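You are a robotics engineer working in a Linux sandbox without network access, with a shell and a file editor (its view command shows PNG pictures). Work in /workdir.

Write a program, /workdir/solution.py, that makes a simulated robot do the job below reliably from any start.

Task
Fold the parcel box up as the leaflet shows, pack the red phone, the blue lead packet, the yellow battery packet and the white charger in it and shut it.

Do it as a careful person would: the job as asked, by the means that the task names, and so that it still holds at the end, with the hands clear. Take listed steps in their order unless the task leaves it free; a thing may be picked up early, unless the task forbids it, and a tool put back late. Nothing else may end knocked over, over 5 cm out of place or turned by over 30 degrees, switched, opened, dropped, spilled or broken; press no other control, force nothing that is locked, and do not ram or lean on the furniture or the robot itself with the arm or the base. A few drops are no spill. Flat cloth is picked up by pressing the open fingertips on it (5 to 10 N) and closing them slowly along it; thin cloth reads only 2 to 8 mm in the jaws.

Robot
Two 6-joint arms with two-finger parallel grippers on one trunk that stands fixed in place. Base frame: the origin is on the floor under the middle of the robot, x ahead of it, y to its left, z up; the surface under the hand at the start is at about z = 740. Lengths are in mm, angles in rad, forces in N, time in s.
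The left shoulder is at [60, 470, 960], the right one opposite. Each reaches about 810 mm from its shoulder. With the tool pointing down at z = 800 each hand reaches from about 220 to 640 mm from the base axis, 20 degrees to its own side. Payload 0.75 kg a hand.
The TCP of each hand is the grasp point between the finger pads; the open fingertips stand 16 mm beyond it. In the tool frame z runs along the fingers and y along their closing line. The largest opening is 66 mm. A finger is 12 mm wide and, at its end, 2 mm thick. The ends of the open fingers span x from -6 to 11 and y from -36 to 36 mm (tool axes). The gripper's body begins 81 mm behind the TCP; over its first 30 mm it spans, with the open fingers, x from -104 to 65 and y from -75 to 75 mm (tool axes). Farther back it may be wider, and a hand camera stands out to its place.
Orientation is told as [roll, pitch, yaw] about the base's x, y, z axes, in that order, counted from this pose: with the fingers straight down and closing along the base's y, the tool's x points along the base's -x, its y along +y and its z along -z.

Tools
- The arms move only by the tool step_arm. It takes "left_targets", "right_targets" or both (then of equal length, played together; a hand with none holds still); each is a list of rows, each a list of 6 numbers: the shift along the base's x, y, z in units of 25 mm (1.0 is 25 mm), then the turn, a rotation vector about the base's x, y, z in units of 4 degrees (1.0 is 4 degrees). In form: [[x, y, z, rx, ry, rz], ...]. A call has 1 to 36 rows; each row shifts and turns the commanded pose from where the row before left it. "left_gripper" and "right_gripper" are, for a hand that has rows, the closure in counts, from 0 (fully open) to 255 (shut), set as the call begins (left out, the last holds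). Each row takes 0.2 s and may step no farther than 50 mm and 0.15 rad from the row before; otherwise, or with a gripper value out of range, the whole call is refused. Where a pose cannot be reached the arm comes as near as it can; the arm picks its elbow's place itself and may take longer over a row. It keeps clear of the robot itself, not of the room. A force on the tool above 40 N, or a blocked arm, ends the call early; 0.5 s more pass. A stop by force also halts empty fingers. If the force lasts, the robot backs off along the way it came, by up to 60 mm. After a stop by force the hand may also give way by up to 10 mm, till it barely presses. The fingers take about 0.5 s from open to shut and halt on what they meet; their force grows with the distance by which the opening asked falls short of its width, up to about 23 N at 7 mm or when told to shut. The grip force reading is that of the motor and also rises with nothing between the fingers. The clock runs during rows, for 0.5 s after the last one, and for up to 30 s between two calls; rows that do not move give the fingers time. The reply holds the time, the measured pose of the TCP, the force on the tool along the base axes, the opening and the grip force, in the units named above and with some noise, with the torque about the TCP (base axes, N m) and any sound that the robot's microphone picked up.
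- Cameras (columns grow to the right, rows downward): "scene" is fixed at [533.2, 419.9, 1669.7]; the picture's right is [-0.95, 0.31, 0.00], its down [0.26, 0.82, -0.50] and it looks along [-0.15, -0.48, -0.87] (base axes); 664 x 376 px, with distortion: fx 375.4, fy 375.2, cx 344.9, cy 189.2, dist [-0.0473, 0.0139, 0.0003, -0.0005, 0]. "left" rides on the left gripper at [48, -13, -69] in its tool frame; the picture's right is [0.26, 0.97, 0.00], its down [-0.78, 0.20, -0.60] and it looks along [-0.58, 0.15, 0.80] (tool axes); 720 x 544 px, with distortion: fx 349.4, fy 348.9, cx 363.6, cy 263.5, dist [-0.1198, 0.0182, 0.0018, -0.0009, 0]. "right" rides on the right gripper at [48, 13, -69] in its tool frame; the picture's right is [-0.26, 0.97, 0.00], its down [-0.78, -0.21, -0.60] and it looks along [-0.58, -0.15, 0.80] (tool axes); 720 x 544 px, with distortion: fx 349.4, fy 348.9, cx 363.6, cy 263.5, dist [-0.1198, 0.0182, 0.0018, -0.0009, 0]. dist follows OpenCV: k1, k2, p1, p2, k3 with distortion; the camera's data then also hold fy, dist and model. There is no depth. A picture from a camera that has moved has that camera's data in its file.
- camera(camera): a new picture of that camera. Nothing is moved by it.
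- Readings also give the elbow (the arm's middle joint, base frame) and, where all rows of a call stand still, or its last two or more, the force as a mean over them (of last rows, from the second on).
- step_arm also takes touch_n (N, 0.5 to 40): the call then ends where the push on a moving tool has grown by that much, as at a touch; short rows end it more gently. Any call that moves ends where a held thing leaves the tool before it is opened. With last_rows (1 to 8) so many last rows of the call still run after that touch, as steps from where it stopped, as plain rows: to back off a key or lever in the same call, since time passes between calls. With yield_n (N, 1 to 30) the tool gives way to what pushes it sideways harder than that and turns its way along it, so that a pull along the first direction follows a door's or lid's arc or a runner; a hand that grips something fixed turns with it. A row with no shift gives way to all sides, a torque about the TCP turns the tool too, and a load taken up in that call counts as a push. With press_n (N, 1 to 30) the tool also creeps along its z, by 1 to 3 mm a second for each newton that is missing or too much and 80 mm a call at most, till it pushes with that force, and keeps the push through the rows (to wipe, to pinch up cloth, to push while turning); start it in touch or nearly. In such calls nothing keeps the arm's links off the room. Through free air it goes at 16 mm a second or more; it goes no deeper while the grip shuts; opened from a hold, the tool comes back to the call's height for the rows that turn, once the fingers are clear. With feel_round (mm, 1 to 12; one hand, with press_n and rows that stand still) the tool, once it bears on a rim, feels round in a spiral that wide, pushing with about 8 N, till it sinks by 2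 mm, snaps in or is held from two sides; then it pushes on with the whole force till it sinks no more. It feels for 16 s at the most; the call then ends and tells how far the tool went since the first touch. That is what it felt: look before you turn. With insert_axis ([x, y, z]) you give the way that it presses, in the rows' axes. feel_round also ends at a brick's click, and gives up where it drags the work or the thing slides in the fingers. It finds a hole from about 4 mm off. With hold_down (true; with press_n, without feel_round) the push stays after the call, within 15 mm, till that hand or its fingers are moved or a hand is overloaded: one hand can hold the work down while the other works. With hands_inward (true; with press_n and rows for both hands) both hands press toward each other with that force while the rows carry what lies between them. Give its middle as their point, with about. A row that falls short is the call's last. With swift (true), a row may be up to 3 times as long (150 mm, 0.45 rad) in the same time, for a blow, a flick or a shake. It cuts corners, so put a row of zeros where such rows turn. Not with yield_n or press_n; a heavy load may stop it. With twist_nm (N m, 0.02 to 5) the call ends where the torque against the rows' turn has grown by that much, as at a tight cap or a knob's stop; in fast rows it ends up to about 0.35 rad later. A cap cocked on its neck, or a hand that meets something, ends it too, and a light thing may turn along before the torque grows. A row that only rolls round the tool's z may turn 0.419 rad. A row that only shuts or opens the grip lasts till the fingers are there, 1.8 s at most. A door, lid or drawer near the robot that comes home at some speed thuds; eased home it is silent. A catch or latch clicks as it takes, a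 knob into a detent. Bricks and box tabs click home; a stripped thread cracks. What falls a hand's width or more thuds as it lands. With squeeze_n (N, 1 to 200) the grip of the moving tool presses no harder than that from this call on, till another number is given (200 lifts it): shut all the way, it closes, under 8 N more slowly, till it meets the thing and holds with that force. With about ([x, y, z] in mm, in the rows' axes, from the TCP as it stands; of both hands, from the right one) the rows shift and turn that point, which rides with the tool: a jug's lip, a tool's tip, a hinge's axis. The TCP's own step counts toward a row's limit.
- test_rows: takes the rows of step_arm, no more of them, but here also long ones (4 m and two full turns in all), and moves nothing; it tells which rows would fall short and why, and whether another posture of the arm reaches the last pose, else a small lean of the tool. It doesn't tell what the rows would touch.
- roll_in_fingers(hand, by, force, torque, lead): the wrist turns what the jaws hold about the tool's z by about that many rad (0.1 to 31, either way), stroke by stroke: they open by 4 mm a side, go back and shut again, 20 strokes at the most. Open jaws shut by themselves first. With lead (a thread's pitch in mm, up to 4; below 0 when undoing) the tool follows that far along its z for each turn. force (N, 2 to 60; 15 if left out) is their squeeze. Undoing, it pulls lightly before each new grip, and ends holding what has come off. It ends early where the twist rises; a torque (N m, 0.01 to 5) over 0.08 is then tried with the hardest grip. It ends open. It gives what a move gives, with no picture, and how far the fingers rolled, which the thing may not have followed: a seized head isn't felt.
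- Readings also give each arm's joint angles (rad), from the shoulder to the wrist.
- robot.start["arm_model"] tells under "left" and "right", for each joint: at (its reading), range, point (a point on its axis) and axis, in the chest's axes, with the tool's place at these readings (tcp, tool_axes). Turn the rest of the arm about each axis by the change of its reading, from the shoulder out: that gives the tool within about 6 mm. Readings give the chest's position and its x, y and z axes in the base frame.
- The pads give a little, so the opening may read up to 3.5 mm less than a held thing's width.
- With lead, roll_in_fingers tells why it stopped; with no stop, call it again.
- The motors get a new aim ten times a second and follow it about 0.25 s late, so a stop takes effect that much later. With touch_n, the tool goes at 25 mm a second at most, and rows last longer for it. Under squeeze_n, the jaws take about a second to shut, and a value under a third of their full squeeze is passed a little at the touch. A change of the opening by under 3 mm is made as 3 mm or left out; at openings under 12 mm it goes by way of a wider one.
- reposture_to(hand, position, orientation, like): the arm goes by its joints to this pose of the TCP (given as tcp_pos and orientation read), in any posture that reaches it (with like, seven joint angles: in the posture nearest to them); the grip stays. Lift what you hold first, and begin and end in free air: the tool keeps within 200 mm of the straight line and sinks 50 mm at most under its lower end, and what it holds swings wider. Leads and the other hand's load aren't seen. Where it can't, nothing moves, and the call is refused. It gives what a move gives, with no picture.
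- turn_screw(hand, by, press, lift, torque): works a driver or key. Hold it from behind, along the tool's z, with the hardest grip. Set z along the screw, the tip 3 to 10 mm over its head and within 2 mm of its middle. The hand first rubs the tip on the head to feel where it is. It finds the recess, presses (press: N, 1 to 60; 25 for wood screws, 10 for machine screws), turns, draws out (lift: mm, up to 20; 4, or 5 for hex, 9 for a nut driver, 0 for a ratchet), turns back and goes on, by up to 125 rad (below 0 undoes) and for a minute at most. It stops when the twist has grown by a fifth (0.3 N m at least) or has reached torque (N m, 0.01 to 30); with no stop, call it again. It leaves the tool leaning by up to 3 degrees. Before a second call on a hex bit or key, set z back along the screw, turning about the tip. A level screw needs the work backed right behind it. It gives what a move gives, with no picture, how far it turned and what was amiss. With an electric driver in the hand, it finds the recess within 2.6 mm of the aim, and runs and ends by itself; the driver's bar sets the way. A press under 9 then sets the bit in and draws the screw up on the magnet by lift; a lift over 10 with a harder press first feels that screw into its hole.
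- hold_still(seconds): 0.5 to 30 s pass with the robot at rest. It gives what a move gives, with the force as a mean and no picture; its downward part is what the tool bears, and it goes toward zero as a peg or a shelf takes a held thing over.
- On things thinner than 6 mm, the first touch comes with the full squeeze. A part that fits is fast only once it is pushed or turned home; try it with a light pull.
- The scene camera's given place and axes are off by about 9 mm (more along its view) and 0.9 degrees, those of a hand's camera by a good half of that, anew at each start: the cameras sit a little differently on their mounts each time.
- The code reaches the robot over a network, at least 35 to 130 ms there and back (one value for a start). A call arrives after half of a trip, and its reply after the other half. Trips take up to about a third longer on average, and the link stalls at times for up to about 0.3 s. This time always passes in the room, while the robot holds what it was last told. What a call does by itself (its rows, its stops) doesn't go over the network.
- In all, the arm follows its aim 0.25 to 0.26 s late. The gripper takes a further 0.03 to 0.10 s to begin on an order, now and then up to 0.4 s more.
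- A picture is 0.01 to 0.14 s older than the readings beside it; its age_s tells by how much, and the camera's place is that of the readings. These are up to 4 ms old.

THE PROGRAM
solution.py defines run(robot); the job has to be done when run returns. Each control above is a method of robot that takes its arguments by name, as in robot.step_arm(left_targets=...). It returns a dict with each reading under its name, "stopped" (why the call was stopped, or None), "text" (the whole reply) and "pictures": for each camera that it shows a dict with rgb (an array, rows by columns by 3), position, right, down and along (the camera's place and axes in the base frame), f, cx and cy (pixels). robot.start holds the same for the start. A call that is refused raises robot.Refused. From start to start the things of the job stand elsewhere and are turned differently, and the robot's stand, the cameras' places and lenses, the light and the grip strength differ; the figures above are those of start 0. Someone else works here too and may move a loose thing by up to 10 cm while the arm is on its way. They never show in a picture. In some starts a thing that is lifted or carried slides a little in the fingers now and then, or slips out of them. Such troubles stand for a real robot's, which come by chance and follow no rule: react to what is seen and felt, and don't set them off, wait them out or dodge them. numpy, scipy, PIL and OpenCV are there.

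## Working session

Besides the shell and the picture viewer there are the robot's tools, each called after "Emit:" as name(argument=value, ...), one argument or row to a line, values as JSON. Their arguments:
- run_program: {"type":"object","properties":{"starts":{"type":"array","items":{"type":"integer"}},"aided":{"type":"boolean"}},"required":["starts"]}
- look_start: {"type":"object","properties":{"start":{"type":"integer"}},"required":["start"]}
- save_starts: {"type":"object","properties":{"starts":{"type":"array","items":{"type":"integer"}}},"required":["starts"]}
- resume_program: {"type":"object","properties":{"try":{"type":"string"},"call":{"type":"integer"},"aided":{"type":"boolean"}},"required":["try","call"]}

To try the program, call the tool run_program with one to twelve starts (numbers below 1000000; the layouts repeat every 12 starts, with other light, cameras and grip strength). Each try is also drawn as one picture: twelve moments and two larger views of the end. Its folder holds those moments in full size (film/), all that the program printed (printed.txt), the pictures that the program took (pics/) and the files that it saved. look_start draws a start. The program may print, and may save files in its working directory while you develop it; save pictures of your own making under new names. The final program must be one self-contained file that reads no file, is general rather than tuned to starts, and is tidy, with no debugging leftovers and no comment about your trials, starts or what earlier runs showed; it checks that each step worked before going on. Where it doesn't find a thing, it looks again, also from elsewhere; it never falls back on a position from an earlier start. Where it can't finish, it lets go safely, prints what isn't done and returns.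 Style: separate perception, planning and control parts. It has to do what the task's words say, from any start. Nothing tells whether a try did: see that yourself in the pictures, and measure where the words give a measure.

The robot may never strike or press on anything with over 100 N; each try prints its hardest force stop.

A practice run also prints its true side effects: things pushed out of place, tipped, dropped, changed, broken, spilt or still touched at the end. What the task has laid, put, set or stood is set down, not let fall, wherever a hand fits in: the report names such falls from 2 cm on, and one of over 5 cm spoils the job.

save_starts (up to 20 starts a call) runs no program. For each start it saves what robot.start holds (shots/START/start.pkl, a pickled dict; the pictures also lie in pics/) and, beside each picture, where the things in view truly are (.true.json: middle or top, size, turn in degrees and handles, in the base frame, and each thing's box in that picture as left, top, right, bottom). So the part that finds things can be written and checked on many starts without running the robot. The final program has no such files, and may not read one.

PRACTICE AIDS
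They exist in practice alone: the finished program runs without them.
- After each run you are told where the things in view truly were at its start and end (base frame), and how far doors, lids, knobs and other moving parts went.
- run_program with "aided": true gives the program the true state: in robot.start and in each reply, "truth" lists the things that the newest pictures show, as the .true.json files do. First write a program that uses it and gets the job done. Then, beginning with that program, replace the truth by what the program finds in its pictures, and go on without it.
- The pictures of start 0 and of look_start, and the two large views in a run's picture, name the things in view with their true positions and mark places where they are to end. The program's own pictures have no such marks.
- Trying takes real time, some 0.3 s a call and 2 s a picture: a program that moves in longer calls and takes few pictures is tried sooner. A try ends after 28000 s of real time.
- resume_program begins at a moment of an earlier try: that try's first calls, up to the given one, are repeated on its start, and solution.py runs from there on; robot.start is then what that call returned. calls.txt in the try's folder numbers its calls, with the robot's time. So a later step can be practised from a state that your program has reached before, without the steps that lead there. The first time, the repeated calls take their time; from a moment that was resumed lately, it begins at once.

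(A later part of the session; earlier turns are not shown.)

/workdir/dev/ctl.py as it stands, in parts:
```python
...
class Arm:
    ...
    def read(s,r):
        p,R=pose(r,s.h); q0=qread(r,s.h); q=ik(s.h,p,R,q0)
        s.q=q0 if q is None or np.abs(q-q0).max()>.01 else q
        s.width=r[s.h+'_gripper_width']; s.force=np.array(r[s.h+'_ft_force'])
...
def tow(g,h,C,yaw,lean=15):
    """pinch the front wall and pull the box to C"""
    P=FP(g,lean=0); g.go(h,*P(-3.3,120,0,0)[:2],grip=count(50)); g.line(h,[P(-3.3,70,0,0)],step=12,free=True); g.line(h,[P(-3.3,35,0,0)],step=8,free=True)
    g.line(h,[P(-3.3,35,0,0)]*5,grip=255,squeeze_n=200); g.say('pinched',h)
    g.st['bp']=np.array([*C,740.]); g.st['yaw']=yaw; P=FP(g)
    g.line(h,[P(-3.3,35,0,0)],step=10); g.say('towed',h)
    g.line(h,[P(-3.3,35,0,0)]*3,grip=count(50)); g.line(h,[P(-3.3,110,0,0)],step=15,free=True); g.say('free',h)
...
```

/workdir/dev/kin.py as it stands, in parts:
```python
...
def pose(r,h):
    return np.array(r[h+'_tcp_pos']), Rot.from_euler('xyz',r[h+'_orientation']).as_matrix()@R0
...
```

View /workdir/w/a.png

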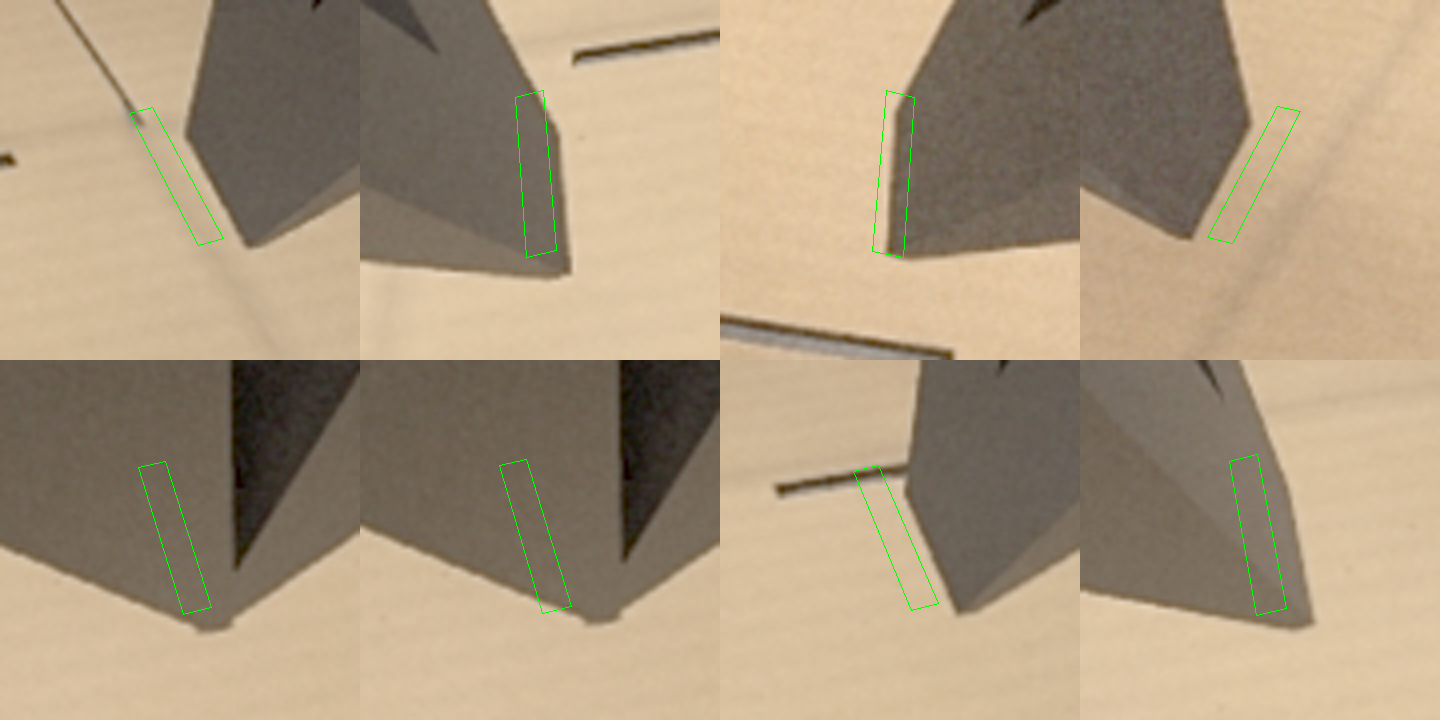

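```bash
cd /workdir; python3 - <<'E'
import pickle,glob,cv2,numpy as np
L=[]
for d in sorted(glob.glob('runs/0[2-4]*_start7')):
    try: P=pickle.load(open(d+'/pics.pkl','rb'))
    except Exception: continue
    L+=[(d[5:8],i,e) for i,e in enumerate(P) if e['c']!='scene']
print(len(L))
ims=[]
for r,i,e in L:
    im=cv2.resize(e['pic']['rgb'][::-1,::-1,::-1],(144,109),interpolation=cv2.INTER_AREA); cv2.putText(im,f'{r}.{i}',(2,12),0,.42,(0,255,255),1,cv2.LINE_AA); ims.append(im)
while len(ims)%10: ims.append(0*ims[0])
cv2.imwrite('w/a.png',np.vstack([np.hstack(ims[i:i+10]) for i in range(0,len(ims),10)]))
E
```

```text
101
```

View /workdir/w/a.png

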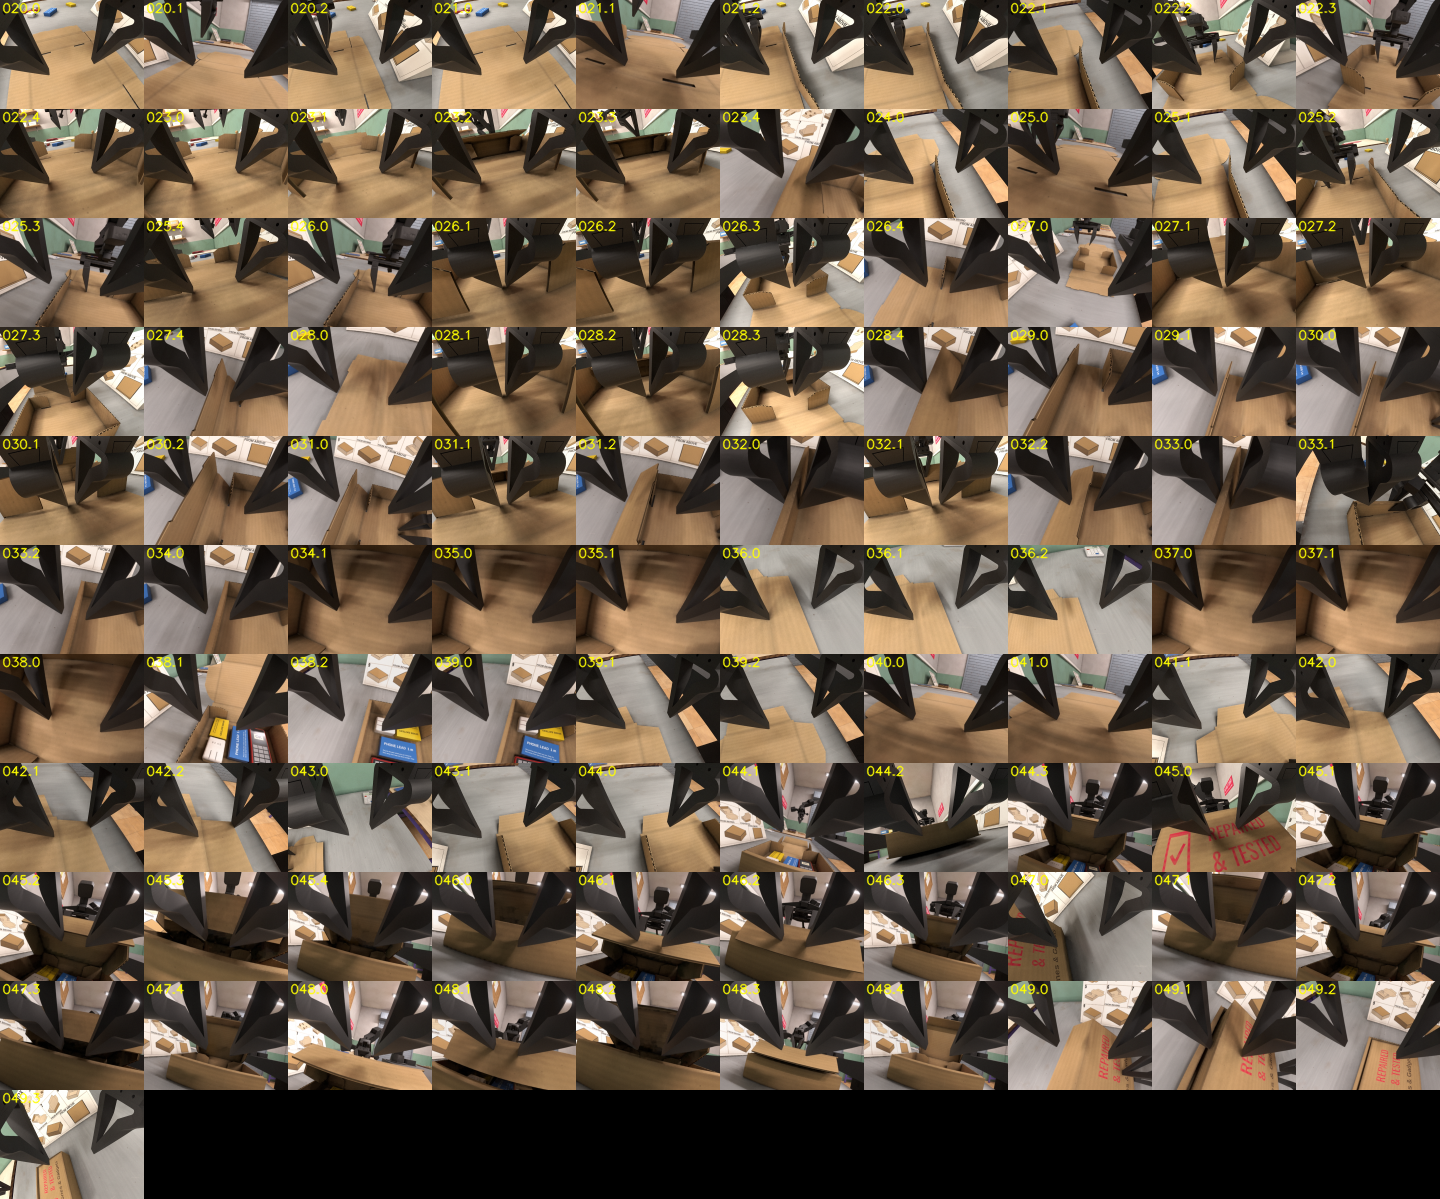

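```bash
cd /workdir; python3 - <<'E'
import pickle,glob,cv2,numpy as np
ims=[]
for r,i in (('027',0),('029',0),('025',1),('038',1)):
    e=pickle.load(open(f'runs/{r}_start7/pics.pkl','rb'))[i]; ims.append(e['pic']['rgb'][::-1,::-1,::-1])
cv2.imwrite('w/a.png',np.vstack([np.hstack(ims[:2]),np.hstack(ims[2:])]))
E
```

```text
(no output)
```

View /workdir/w/a.png

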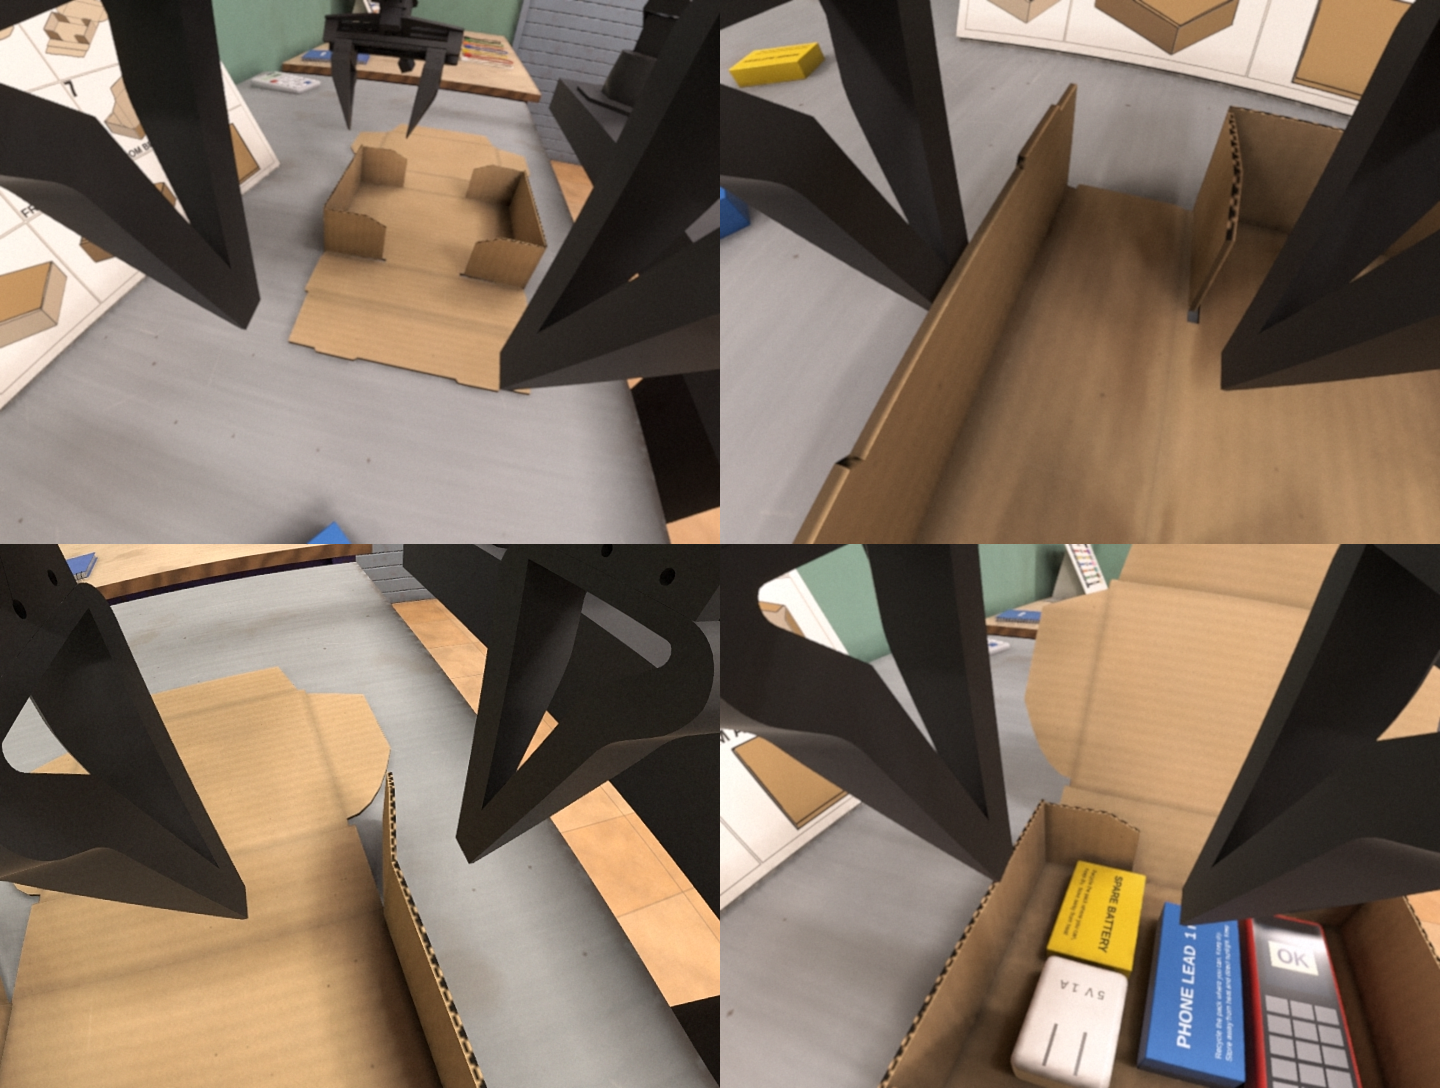

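```bash
cd /workdir; mkdir -p src
cat > src/a_model.py <<'E'
"""Folds a flat parcel box with two arms, packs four things in it and shuts it.

Parts: models (arms, hands, box, things), perception, planning, control, and the job itself.
Lengths are in mm, forces in N, joint angles in rad, hinge and tool angles in degrees.

Box frame: origin on the table under the middle of the base, x across, y toward the lid, z up.
Tip frame: the tool frame moved forward to the fingertips.
"""
import itertools
import re
from collections import namedtuple

import cv2
import numpy as np
from scipy import ndimage
from scipy.spatial import ConvexHull
from scipy.spatial.transform import Rotation


# ======================================================================================
# Models
# ======================================================================================

class Trouble(Exception):
    """A step cannot be done as planned."""


Pose = namedtuple("Pose", "p R")
UP = np.array([0.0, 0.0, 1.0])
TABLE = 740.0


def turn(vector):
    return Rotation.from_rotvec(vector).as_matrix()


def turn_vector(R):
    return Rotation.from_matrix(R).as_rotvec()


def about(axis, angle):
    """Rotation(s) by angle (rad) about the coordinate axis 0, 1 or 2."""
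    c, s = np.cos(angle), np.sin(angle)
    i, j = (axis + 1) % 3, (axis + 2) % 3
    R = np.zeros(np.shape(angle) + (3, 3))
    R[..., axis, axis] = 1
    R[..., i, i] = R[..., j, j] = c
    R[..., j, i], R[..., i, j] = s, -s
    return R


def pitch(degrees):
    return about(1, np.radians(degrees))


def yaw(degrees):
    return about(2, np.radians(degrees))


def cos_sin(degrees):
    return np.cos(np.radians(degrees)), np.sin(np.radians(degrees))


def wrap(degrees):
    return (degrees + 180) % 360 - 180


def rotate(R, v):
    return (R @ np.asarray(v, float)[..., None])[..., 0]


def compose(a, b):
    return Pose(a.p + rotate(a.R, b.p), a.R @ b.R)


def place(pose, points):
    """Points given in a pose's frame, told in the outer frame."""
    return np.asarray(points, float) @ np.swapaxes(pose.R, -1, -2) + pose.p[..., None, :]


def on_table(spot, height=TABLE):
    """The frame(s) of a thing that lies at spot = (x, y, yaw)."""
    spot = np.asarray(spot, float)
    return Pose(np.stack([spot[..., 0], spot[..., 1], np.full(spot.shape[:-1], height)], -1), yaw(spot[..., 2]))


class Solid:
    """A convex body: its corners, its face planes, and points spread along its edges."""

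    def __init__(self, corners, spacing=8.0):
        self.corners = np.array(corners, float)
        planes = ConvexHull(self.corners).equations
        self.planes = planes[np.unique(planes.round(4) + 0.0, axis=0, return_index=True)[1]]
        touches = np.abs(self.corners @ self.planes[:, :3].T + self.planes[:, 3]) < 1e-3
        points, tangents, faces, edges = [], [], [], []
        for a, b in itertools.combinations(range(len(self.corners)), 2):
            shared = np.flatnonzero(touches[a] & touches[b])
            span = self.corners[b] - self.corners[a]
            length = np.linalg.norm(span)
            if len(shared) == 2 and length > 5:
                count = max(1, int(length / spacing))
                points += [self.corners[a] + span * (k + 0.5) / count for k in range(count)]
                tangents += [span / length] * count
                faces += [shared] * count
                edges += [a * 32 + b] * count
        self.points, self.tangents, self.faces, self.edges = map(np.array, (points, tangents, faces, edges))

    def outline(self, eye):
        """Which edge points lie on the silhouette, seen from eye (in the body's frame)."""
        facing = self.planes[:, :3] @ eye + self.planes[:, 3] > 0
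        return facing[self.faces[:, 0]] != facing[self.faces[:, 1]]

    def hit(self, eye, rays):
        """How far along each ray the body begins (inf where it is missed)."""
        rate = rays @ self.planes[:, :3].T
        t = -(self.planes[:, :3] @ eye + self.planes[:, 3]) / np.where(np.abs(rate) < 1e-9, 1e-9, rate)
        enter = np.where(rate < 0, t, -np.inf).max(1)
        leave = np.where(rate >= 0, t, np.inf).min(1)
        return np.where((enter < leave) & (enter > 0), enter, np.inf)

    def distance(self, points):
        """A lower bound of the points' distance from the body."""
        return (points @ self.planes[:, :3].T + self.planes[:, 3]).max(-1)


def block(low, high, spacing=8.0):
    return Solid(list(itertools.product(*zip(low, high))), spacing)


# ---- arms ----

SIDES = ("left", "right")
OTHER = {"left": "right", "right": "left"}
HANDED = {"left": -1.0, "right": 1.0}
SHOULDER = {"left": np.array([60.0, 470, 960]), "right": np.array([60.0, -470, 960])}
JOINT_LOW = np.array([-3.054, -1.815, 0.035, -3.054, 0.0, -3.054])
JOINT_HIGH = np.array([3.054, 1.2217, 3.1067, 3.054, 2.199, 3.054])
JOINT_AXES = (2, 1, 1, 2, 1, 2)
LINKS = np.array([[0, 0, 0], [59.5, 0, 300], [0, 0, 200], [0, 0, 100], [0, 0, 104.8], [0, 0, 111]])
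TIP_AHEAD = 16.0
DOWN = np.diag([-1.0, 1, -1])

# An arm's calibration: how the real arm differs from the one that the readings assume.
ZEROS, FOOT, FOOT_TILT, LENGTHS = slice(0, 6), slice(6, 9), slice(9, 11), slice(11, 14)
CAMERA, CAMERA_TURN, REST, REST_TURN = slice(14, 17), slice(17, 20), slice(20, 23), slice(23, 26)
CALIBRATION_SIGMA = np.r_[0.02, 0.015, 0.015, 0.05, 0.05, 0.05, [3.5] * 3, [0.007] * 2, [1.0] * 3,
                          [3.5] * 3, [0.006] * 3, [0.8] * 3, [0.002] * 3]
AS_READ = np.zeros(26)


def arm_chain(side, q, calibration=AS_READ):
    """The tip's pose, and each joint's place and axis."""
    links = LINKS.copy()
    links[[1, 2, 5], 2] += calibration[LENGTHS]
    p, R = SHOULDER[side] + calibration[FOOT], turn(np.r_[calibration[FOOT_TILT], 0])
    places, axes = [], []
    for angle, axis, link in zip(q + calibration[ZEROS], JOINT_AXES, links):
        sign = HANDED[side] if axis == 2 else 1
        places.append(p)
        axes.append(sign * R[:, axis])
        R = R @ about(axis, sign * angle)
        p = p + R @ link
    return Pose(p + calibration[REST], turn(calibration[REST_TURN]) @ R), np.array(places), np.array(axes)


def tip_pose(side, q, calibration=AS_READ):
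    return arm_chain(side, q, calibration)[0]


def jacobian(side, q):
    tip, places, axes = arm_chain(side, q)
    return np.vstack([np.cross(axes, tip.p - places).T, axes.T])


def joints_for(side, pose, calibration=AS_READ):
    """Joint readings, elbow up and wrist bent down, that put the tip at the pose(s); nan out of reach."""
    foot = turn(np.r_[calibration[FOOT_TILT], 0])
    R = foot.T @ turn(-calibration[REST_TURN]) @ pose.R
    upper, fore, hand = np.array([300, 300, 215.8]) + calibration[LENGTHS]
    wrist = (pose.p - calibration[REST] - calibration[FOOT] - SHOULDER[side]) @ foot - hand * R[..., 2]
    crank, upper = np.arctan2(LINKS[1, 0], upper), np.hypot(LINKS[1, 0], upper)
    bend = ((wrist ** 2).sum(-1) - upper ** 2 - fore ** 2) / (2 * upper * fore)
    bend = np.arccos(np.where(np.abs(bend) < 1, bend, np.nan))
    swing = np.arctan2(wrist[..., 1], wrist[..., 0])
    slope = np.arctan2(np.hypot(wrist[..., 0], wrist[..., 1]), wrist[..., 2])
    lift = slope - np.arctan2(fore * np.sin(bend), upper + fore * np.cos(bend)) - crank
    M = np.swapaxes(about(2, swing) @ about(1, lift + bend + crank), -1, -2) @ R
    s = HANDED[side]
    return np.stack([s * swing, lift, bend + crank, s * np.arctan2(M[..., 1, 2], M[..., 0, 2]),
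                     np.arccos(np.clip(M[..., 2, 2], -1, 1)), s * np.arctan2(M[..., 2, 1], -M[..., 2, 0])],
                    -1) - calibration[ZEROS]


# ---- hands (tip frame) ----

OPEN = 66.0
TIP_BACK, TIP_FRONT, TIP_MIDDLE = -3.5, 8.5, 2.5
# Cross sections of a finger: depth behind the tip, x from, x to, y from, y to (y from its pad outward).
FINGER_SECTIONS = ((0, TIP_BACK, TIP_FRONT, 0, 2), (40, -17, 21.5, 2.8, 18), (88, -30, 36, 5, 36))
HAND_BODY = [block((-30, -75, -122), (30, 75, -88)), block((-105, -21, -148), (-30, 21, -100)),
             block((30, -28, -107), (62, 28, -85)), block((-30, -30, -216), (30, 30, -122))]
DECK = block((-200, -610, 770), (195, 610, 833), 200)


def finger(sign, sections, spacing=8.0):
    return Solid([(x, sign * y, -depth) for depth, *span in sections for x in span[:2] for y in span[2:]], spacing)


FINGER_ENDS = {sign: finger(sign, FINGER_SECTIONS[:2], 3.0) for sign in (-1, 1)}
FINGER_ROOTS = {sign: finger(sign, FINGER_SECTIONS[1:]) for sign in (-1, 1)}


def finger_pose(tip, sign, width):
    return Pose(tip.p + tip.R[:, 1] * sign * width / 2, tip.R)


def hand_bodies(tip, width):
    """The hand as (solid, pose) pairs, fingers first."""
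    fingers = [(part[sign], finger_pose(tip, sign, width)) for sign in (-1, 1) for part in (FINGER_ENDS, FINGER_ROOTS)]
    return fingers + [(solid, tip) for solid in HAND_BODY]


# ---- the box (flat, in the box frame) ----

CARD = 2.6
SIDE_X, SIDE_LENGTH, EAR_Y = 101.5, 55.1, 78.3
FRONT_Y, TOP_Y, INNER_Y, INNER_EDGE = -81.7, -136.7, -143.3, -196.2
BACK_Y, LID_Y, FLAP_Y, FLAP_EDGE = 81.6, 136.8, 290.5, 339.0
WING_X, WING_LENGTH = 98.0, 47.5

Panel = namedtuple("Panel", "parent hinge axis solid")


def panel(parent, hinge, outward, outline):
    solid = Solid([(x, y, z) for x, y in outline for z in (0, CARD)])
    return Panel(parent, np.r_[hinge, CARD / 2], np.cross(np.r_[outward, 0], UP), solid)


def strip(half_width, near, far, far_half_width=None):
    tapered = far_half_width or half_width
    return [(-half_width, near), (half_width, near), (tapered, far), (-tapered, far)]


def side_name(sx):
    return "right side" if sx > 0 else "left side"


def wing_name(sx):
    return "right wing" if sx > 0 else "left wing"


def ear_name(sx, sy):
    return f"{'right' if sx > 0 else 'left'} {'back' if sy > 0 else 'front'} ear"


def box_panels():
    ear = [(105, EAR_Y), (154.7, EAR_Y), (154.7, 118), (144, 137.5), (105, 137.5)]
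    wing = [(WING_X, 143), (108, 144.5), (117, 150.5), (126.5, 161), (136.5, 177.5), (145.5, 197),
            (145.5, 266.5), (WING_X, 283.5)]
    panels = {
        "base": panel(None, (0, 0), (0, 1), strip(SIDE_X, FRONT_Y, BACK_Y)),
        "front wall": panel("base", (0, FRONT_Y), (0, -1), strip(102.8, FRONT_Y, TOP_Y)),
        "wall top": panel("front wall", (0, TOP_Y), (0, -1), strip(96.7, TOP_Y, INNER_Y)),
        "inner wall": panel("wall top", (0, INNER_Y), (0, -1), strip(96.7, INNER_Y, INNER_EDGE)),
        "back wall": panel("base", (0, BACK_Y), (0, 1), strip(102.8, BACK_Y, LID_Y)),
        "lid": panel("back wall", (0, LID_Y), (0, 1), strip(WING_X, LID_Y, FLAP_Y)),
        "flap": panel("lid", (0, FLAP_Y), (0, 1), strip(94, FLAP_Y, FLAP_EDGE, 82)),
    }
    for sx in (1, -1):
        side = [(sx * x, y) for x in (SIDE_X, SIDE_X + SIDE_LENGTH) for y in (-EAR_Y, EAR_Y)]
        panels[side_name(sx)] = panel("base", (sx * SIDE_X, 0), (sx, 0), side)
        panels[wing_name(sx)] = panel("lid", (sx * WING_X, 0), (sx, 0), [(sx * x, y) for x, y in wing])
        for sy in (1, -1):
            panels[ear_name(sx, sy)] = panel(side_name(sx), (0, sy * EAR_Y), (0, sy), [(sx * x, sy * y) for x, y in ear])
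    return panels


PANELS = box_panels()
HINGES = [name for name in PANELS if name != "base"]


def panel_poses(angles, frame=Pose(np.zeros(3), np.eye(3))):
    """Where each flat panel is carried by the hinge angles (a dict; those left out are flat)."""
    poses = {"base": frame}
    for name in HINGES:
        parent, hinge, axis, _ = PANELS[name]
        R = turn(axis * np.radians(angles.get(name, 0.0)))
        poses[name] = compose(poses[parent], Pose(hinge - R @ hinge, R))
    return poses


def carried_by(hinge):
    """The panels that turn with a hinge."""
    names = [hinge]
    for name in HINGES:
        if PANELS[name].parent in names:
            names.append(name)
    return names


# ---- the things to pack: width, length and height, and their place in the box ----

Thing = namedtuple("Thing", "size berth")
THINGS = {
    "blue lead packet": Thing((42, 85, 20), (-3, 5)),
    "red phone": Thing((49, 112, 17), (52, 5)),
    "yellow battery packet": Thing((44, 66, 16), (-53, 37)),
    "white charger": Thing((40, 52, 24), (-53, -28)),
}
THING_SOLIDS = {name: block((-w / 2, -l / 2, 0), (w / 2, l / 2, h)) for name, ((w, l, h), _) in THINGS.items()}
E
cat > w/s1.py <<'E'
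import pickle,numpy as np,cv2
np.set_printoptions(precision=2,suppress=True,linewidth=200)
ims=[]
for s in range(12):
    st=pickle.load(open(f'shots/{s}/start.pkl','rb'))
    for h in('left','right'):
        ims.append(cv2.resize(st['pictures'][h]['rgb'][::-1,::-1,::-1],(240,181),interpolation=cv2.INTER_AREA))
print(st.keys(), st['pictures']['left'].keys())
cv2.imwrite('w/a.png',np.vstack([np.hstack(ims[i:i+6]) for i in range(0,24,6)]))
E
python3 w/s1.py; python3 -c "
exec(open('/workdir/src/a_model.py').read())
c=CALIBRATION_SIGMA*np.random.randn(26); q=np.array([.8,.3,1.4,.3,1.2,-.5])
print(joints_for('left',tip_pose('left',q,c),c), len(CALIBRATION_SIGMA), sum(len(p.solid.points) for p in PANELS.values()))"
```

```text
dict_keys(['stopped', 'text', 'time', 'left_tcp_pos', 'left_orientation', 'left_ft_force', 'left_wrist_torque', 'left_gripper_width', 'left_grasp_force', 'left_joint angles', 'left_elbow', 'right_tcp_pos', 'right_orientation', 'right_ft_force', 'right_wrist_torque', 'right_gripper_width', 'right_grasp_force', 'right_joint angles', 'right_elbow', 'chest position', 'chest axes', 'pictures', 'arm_model']) dict_keys(['position', 'right', 'down', 'along', 'f', 'cx', 'cy', 'fy', 'dist', 'model', 'age_s', 'rgb'])
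[ 0.8  0.3  1.4  0.3  1.2 -0.5] 26 1466
```

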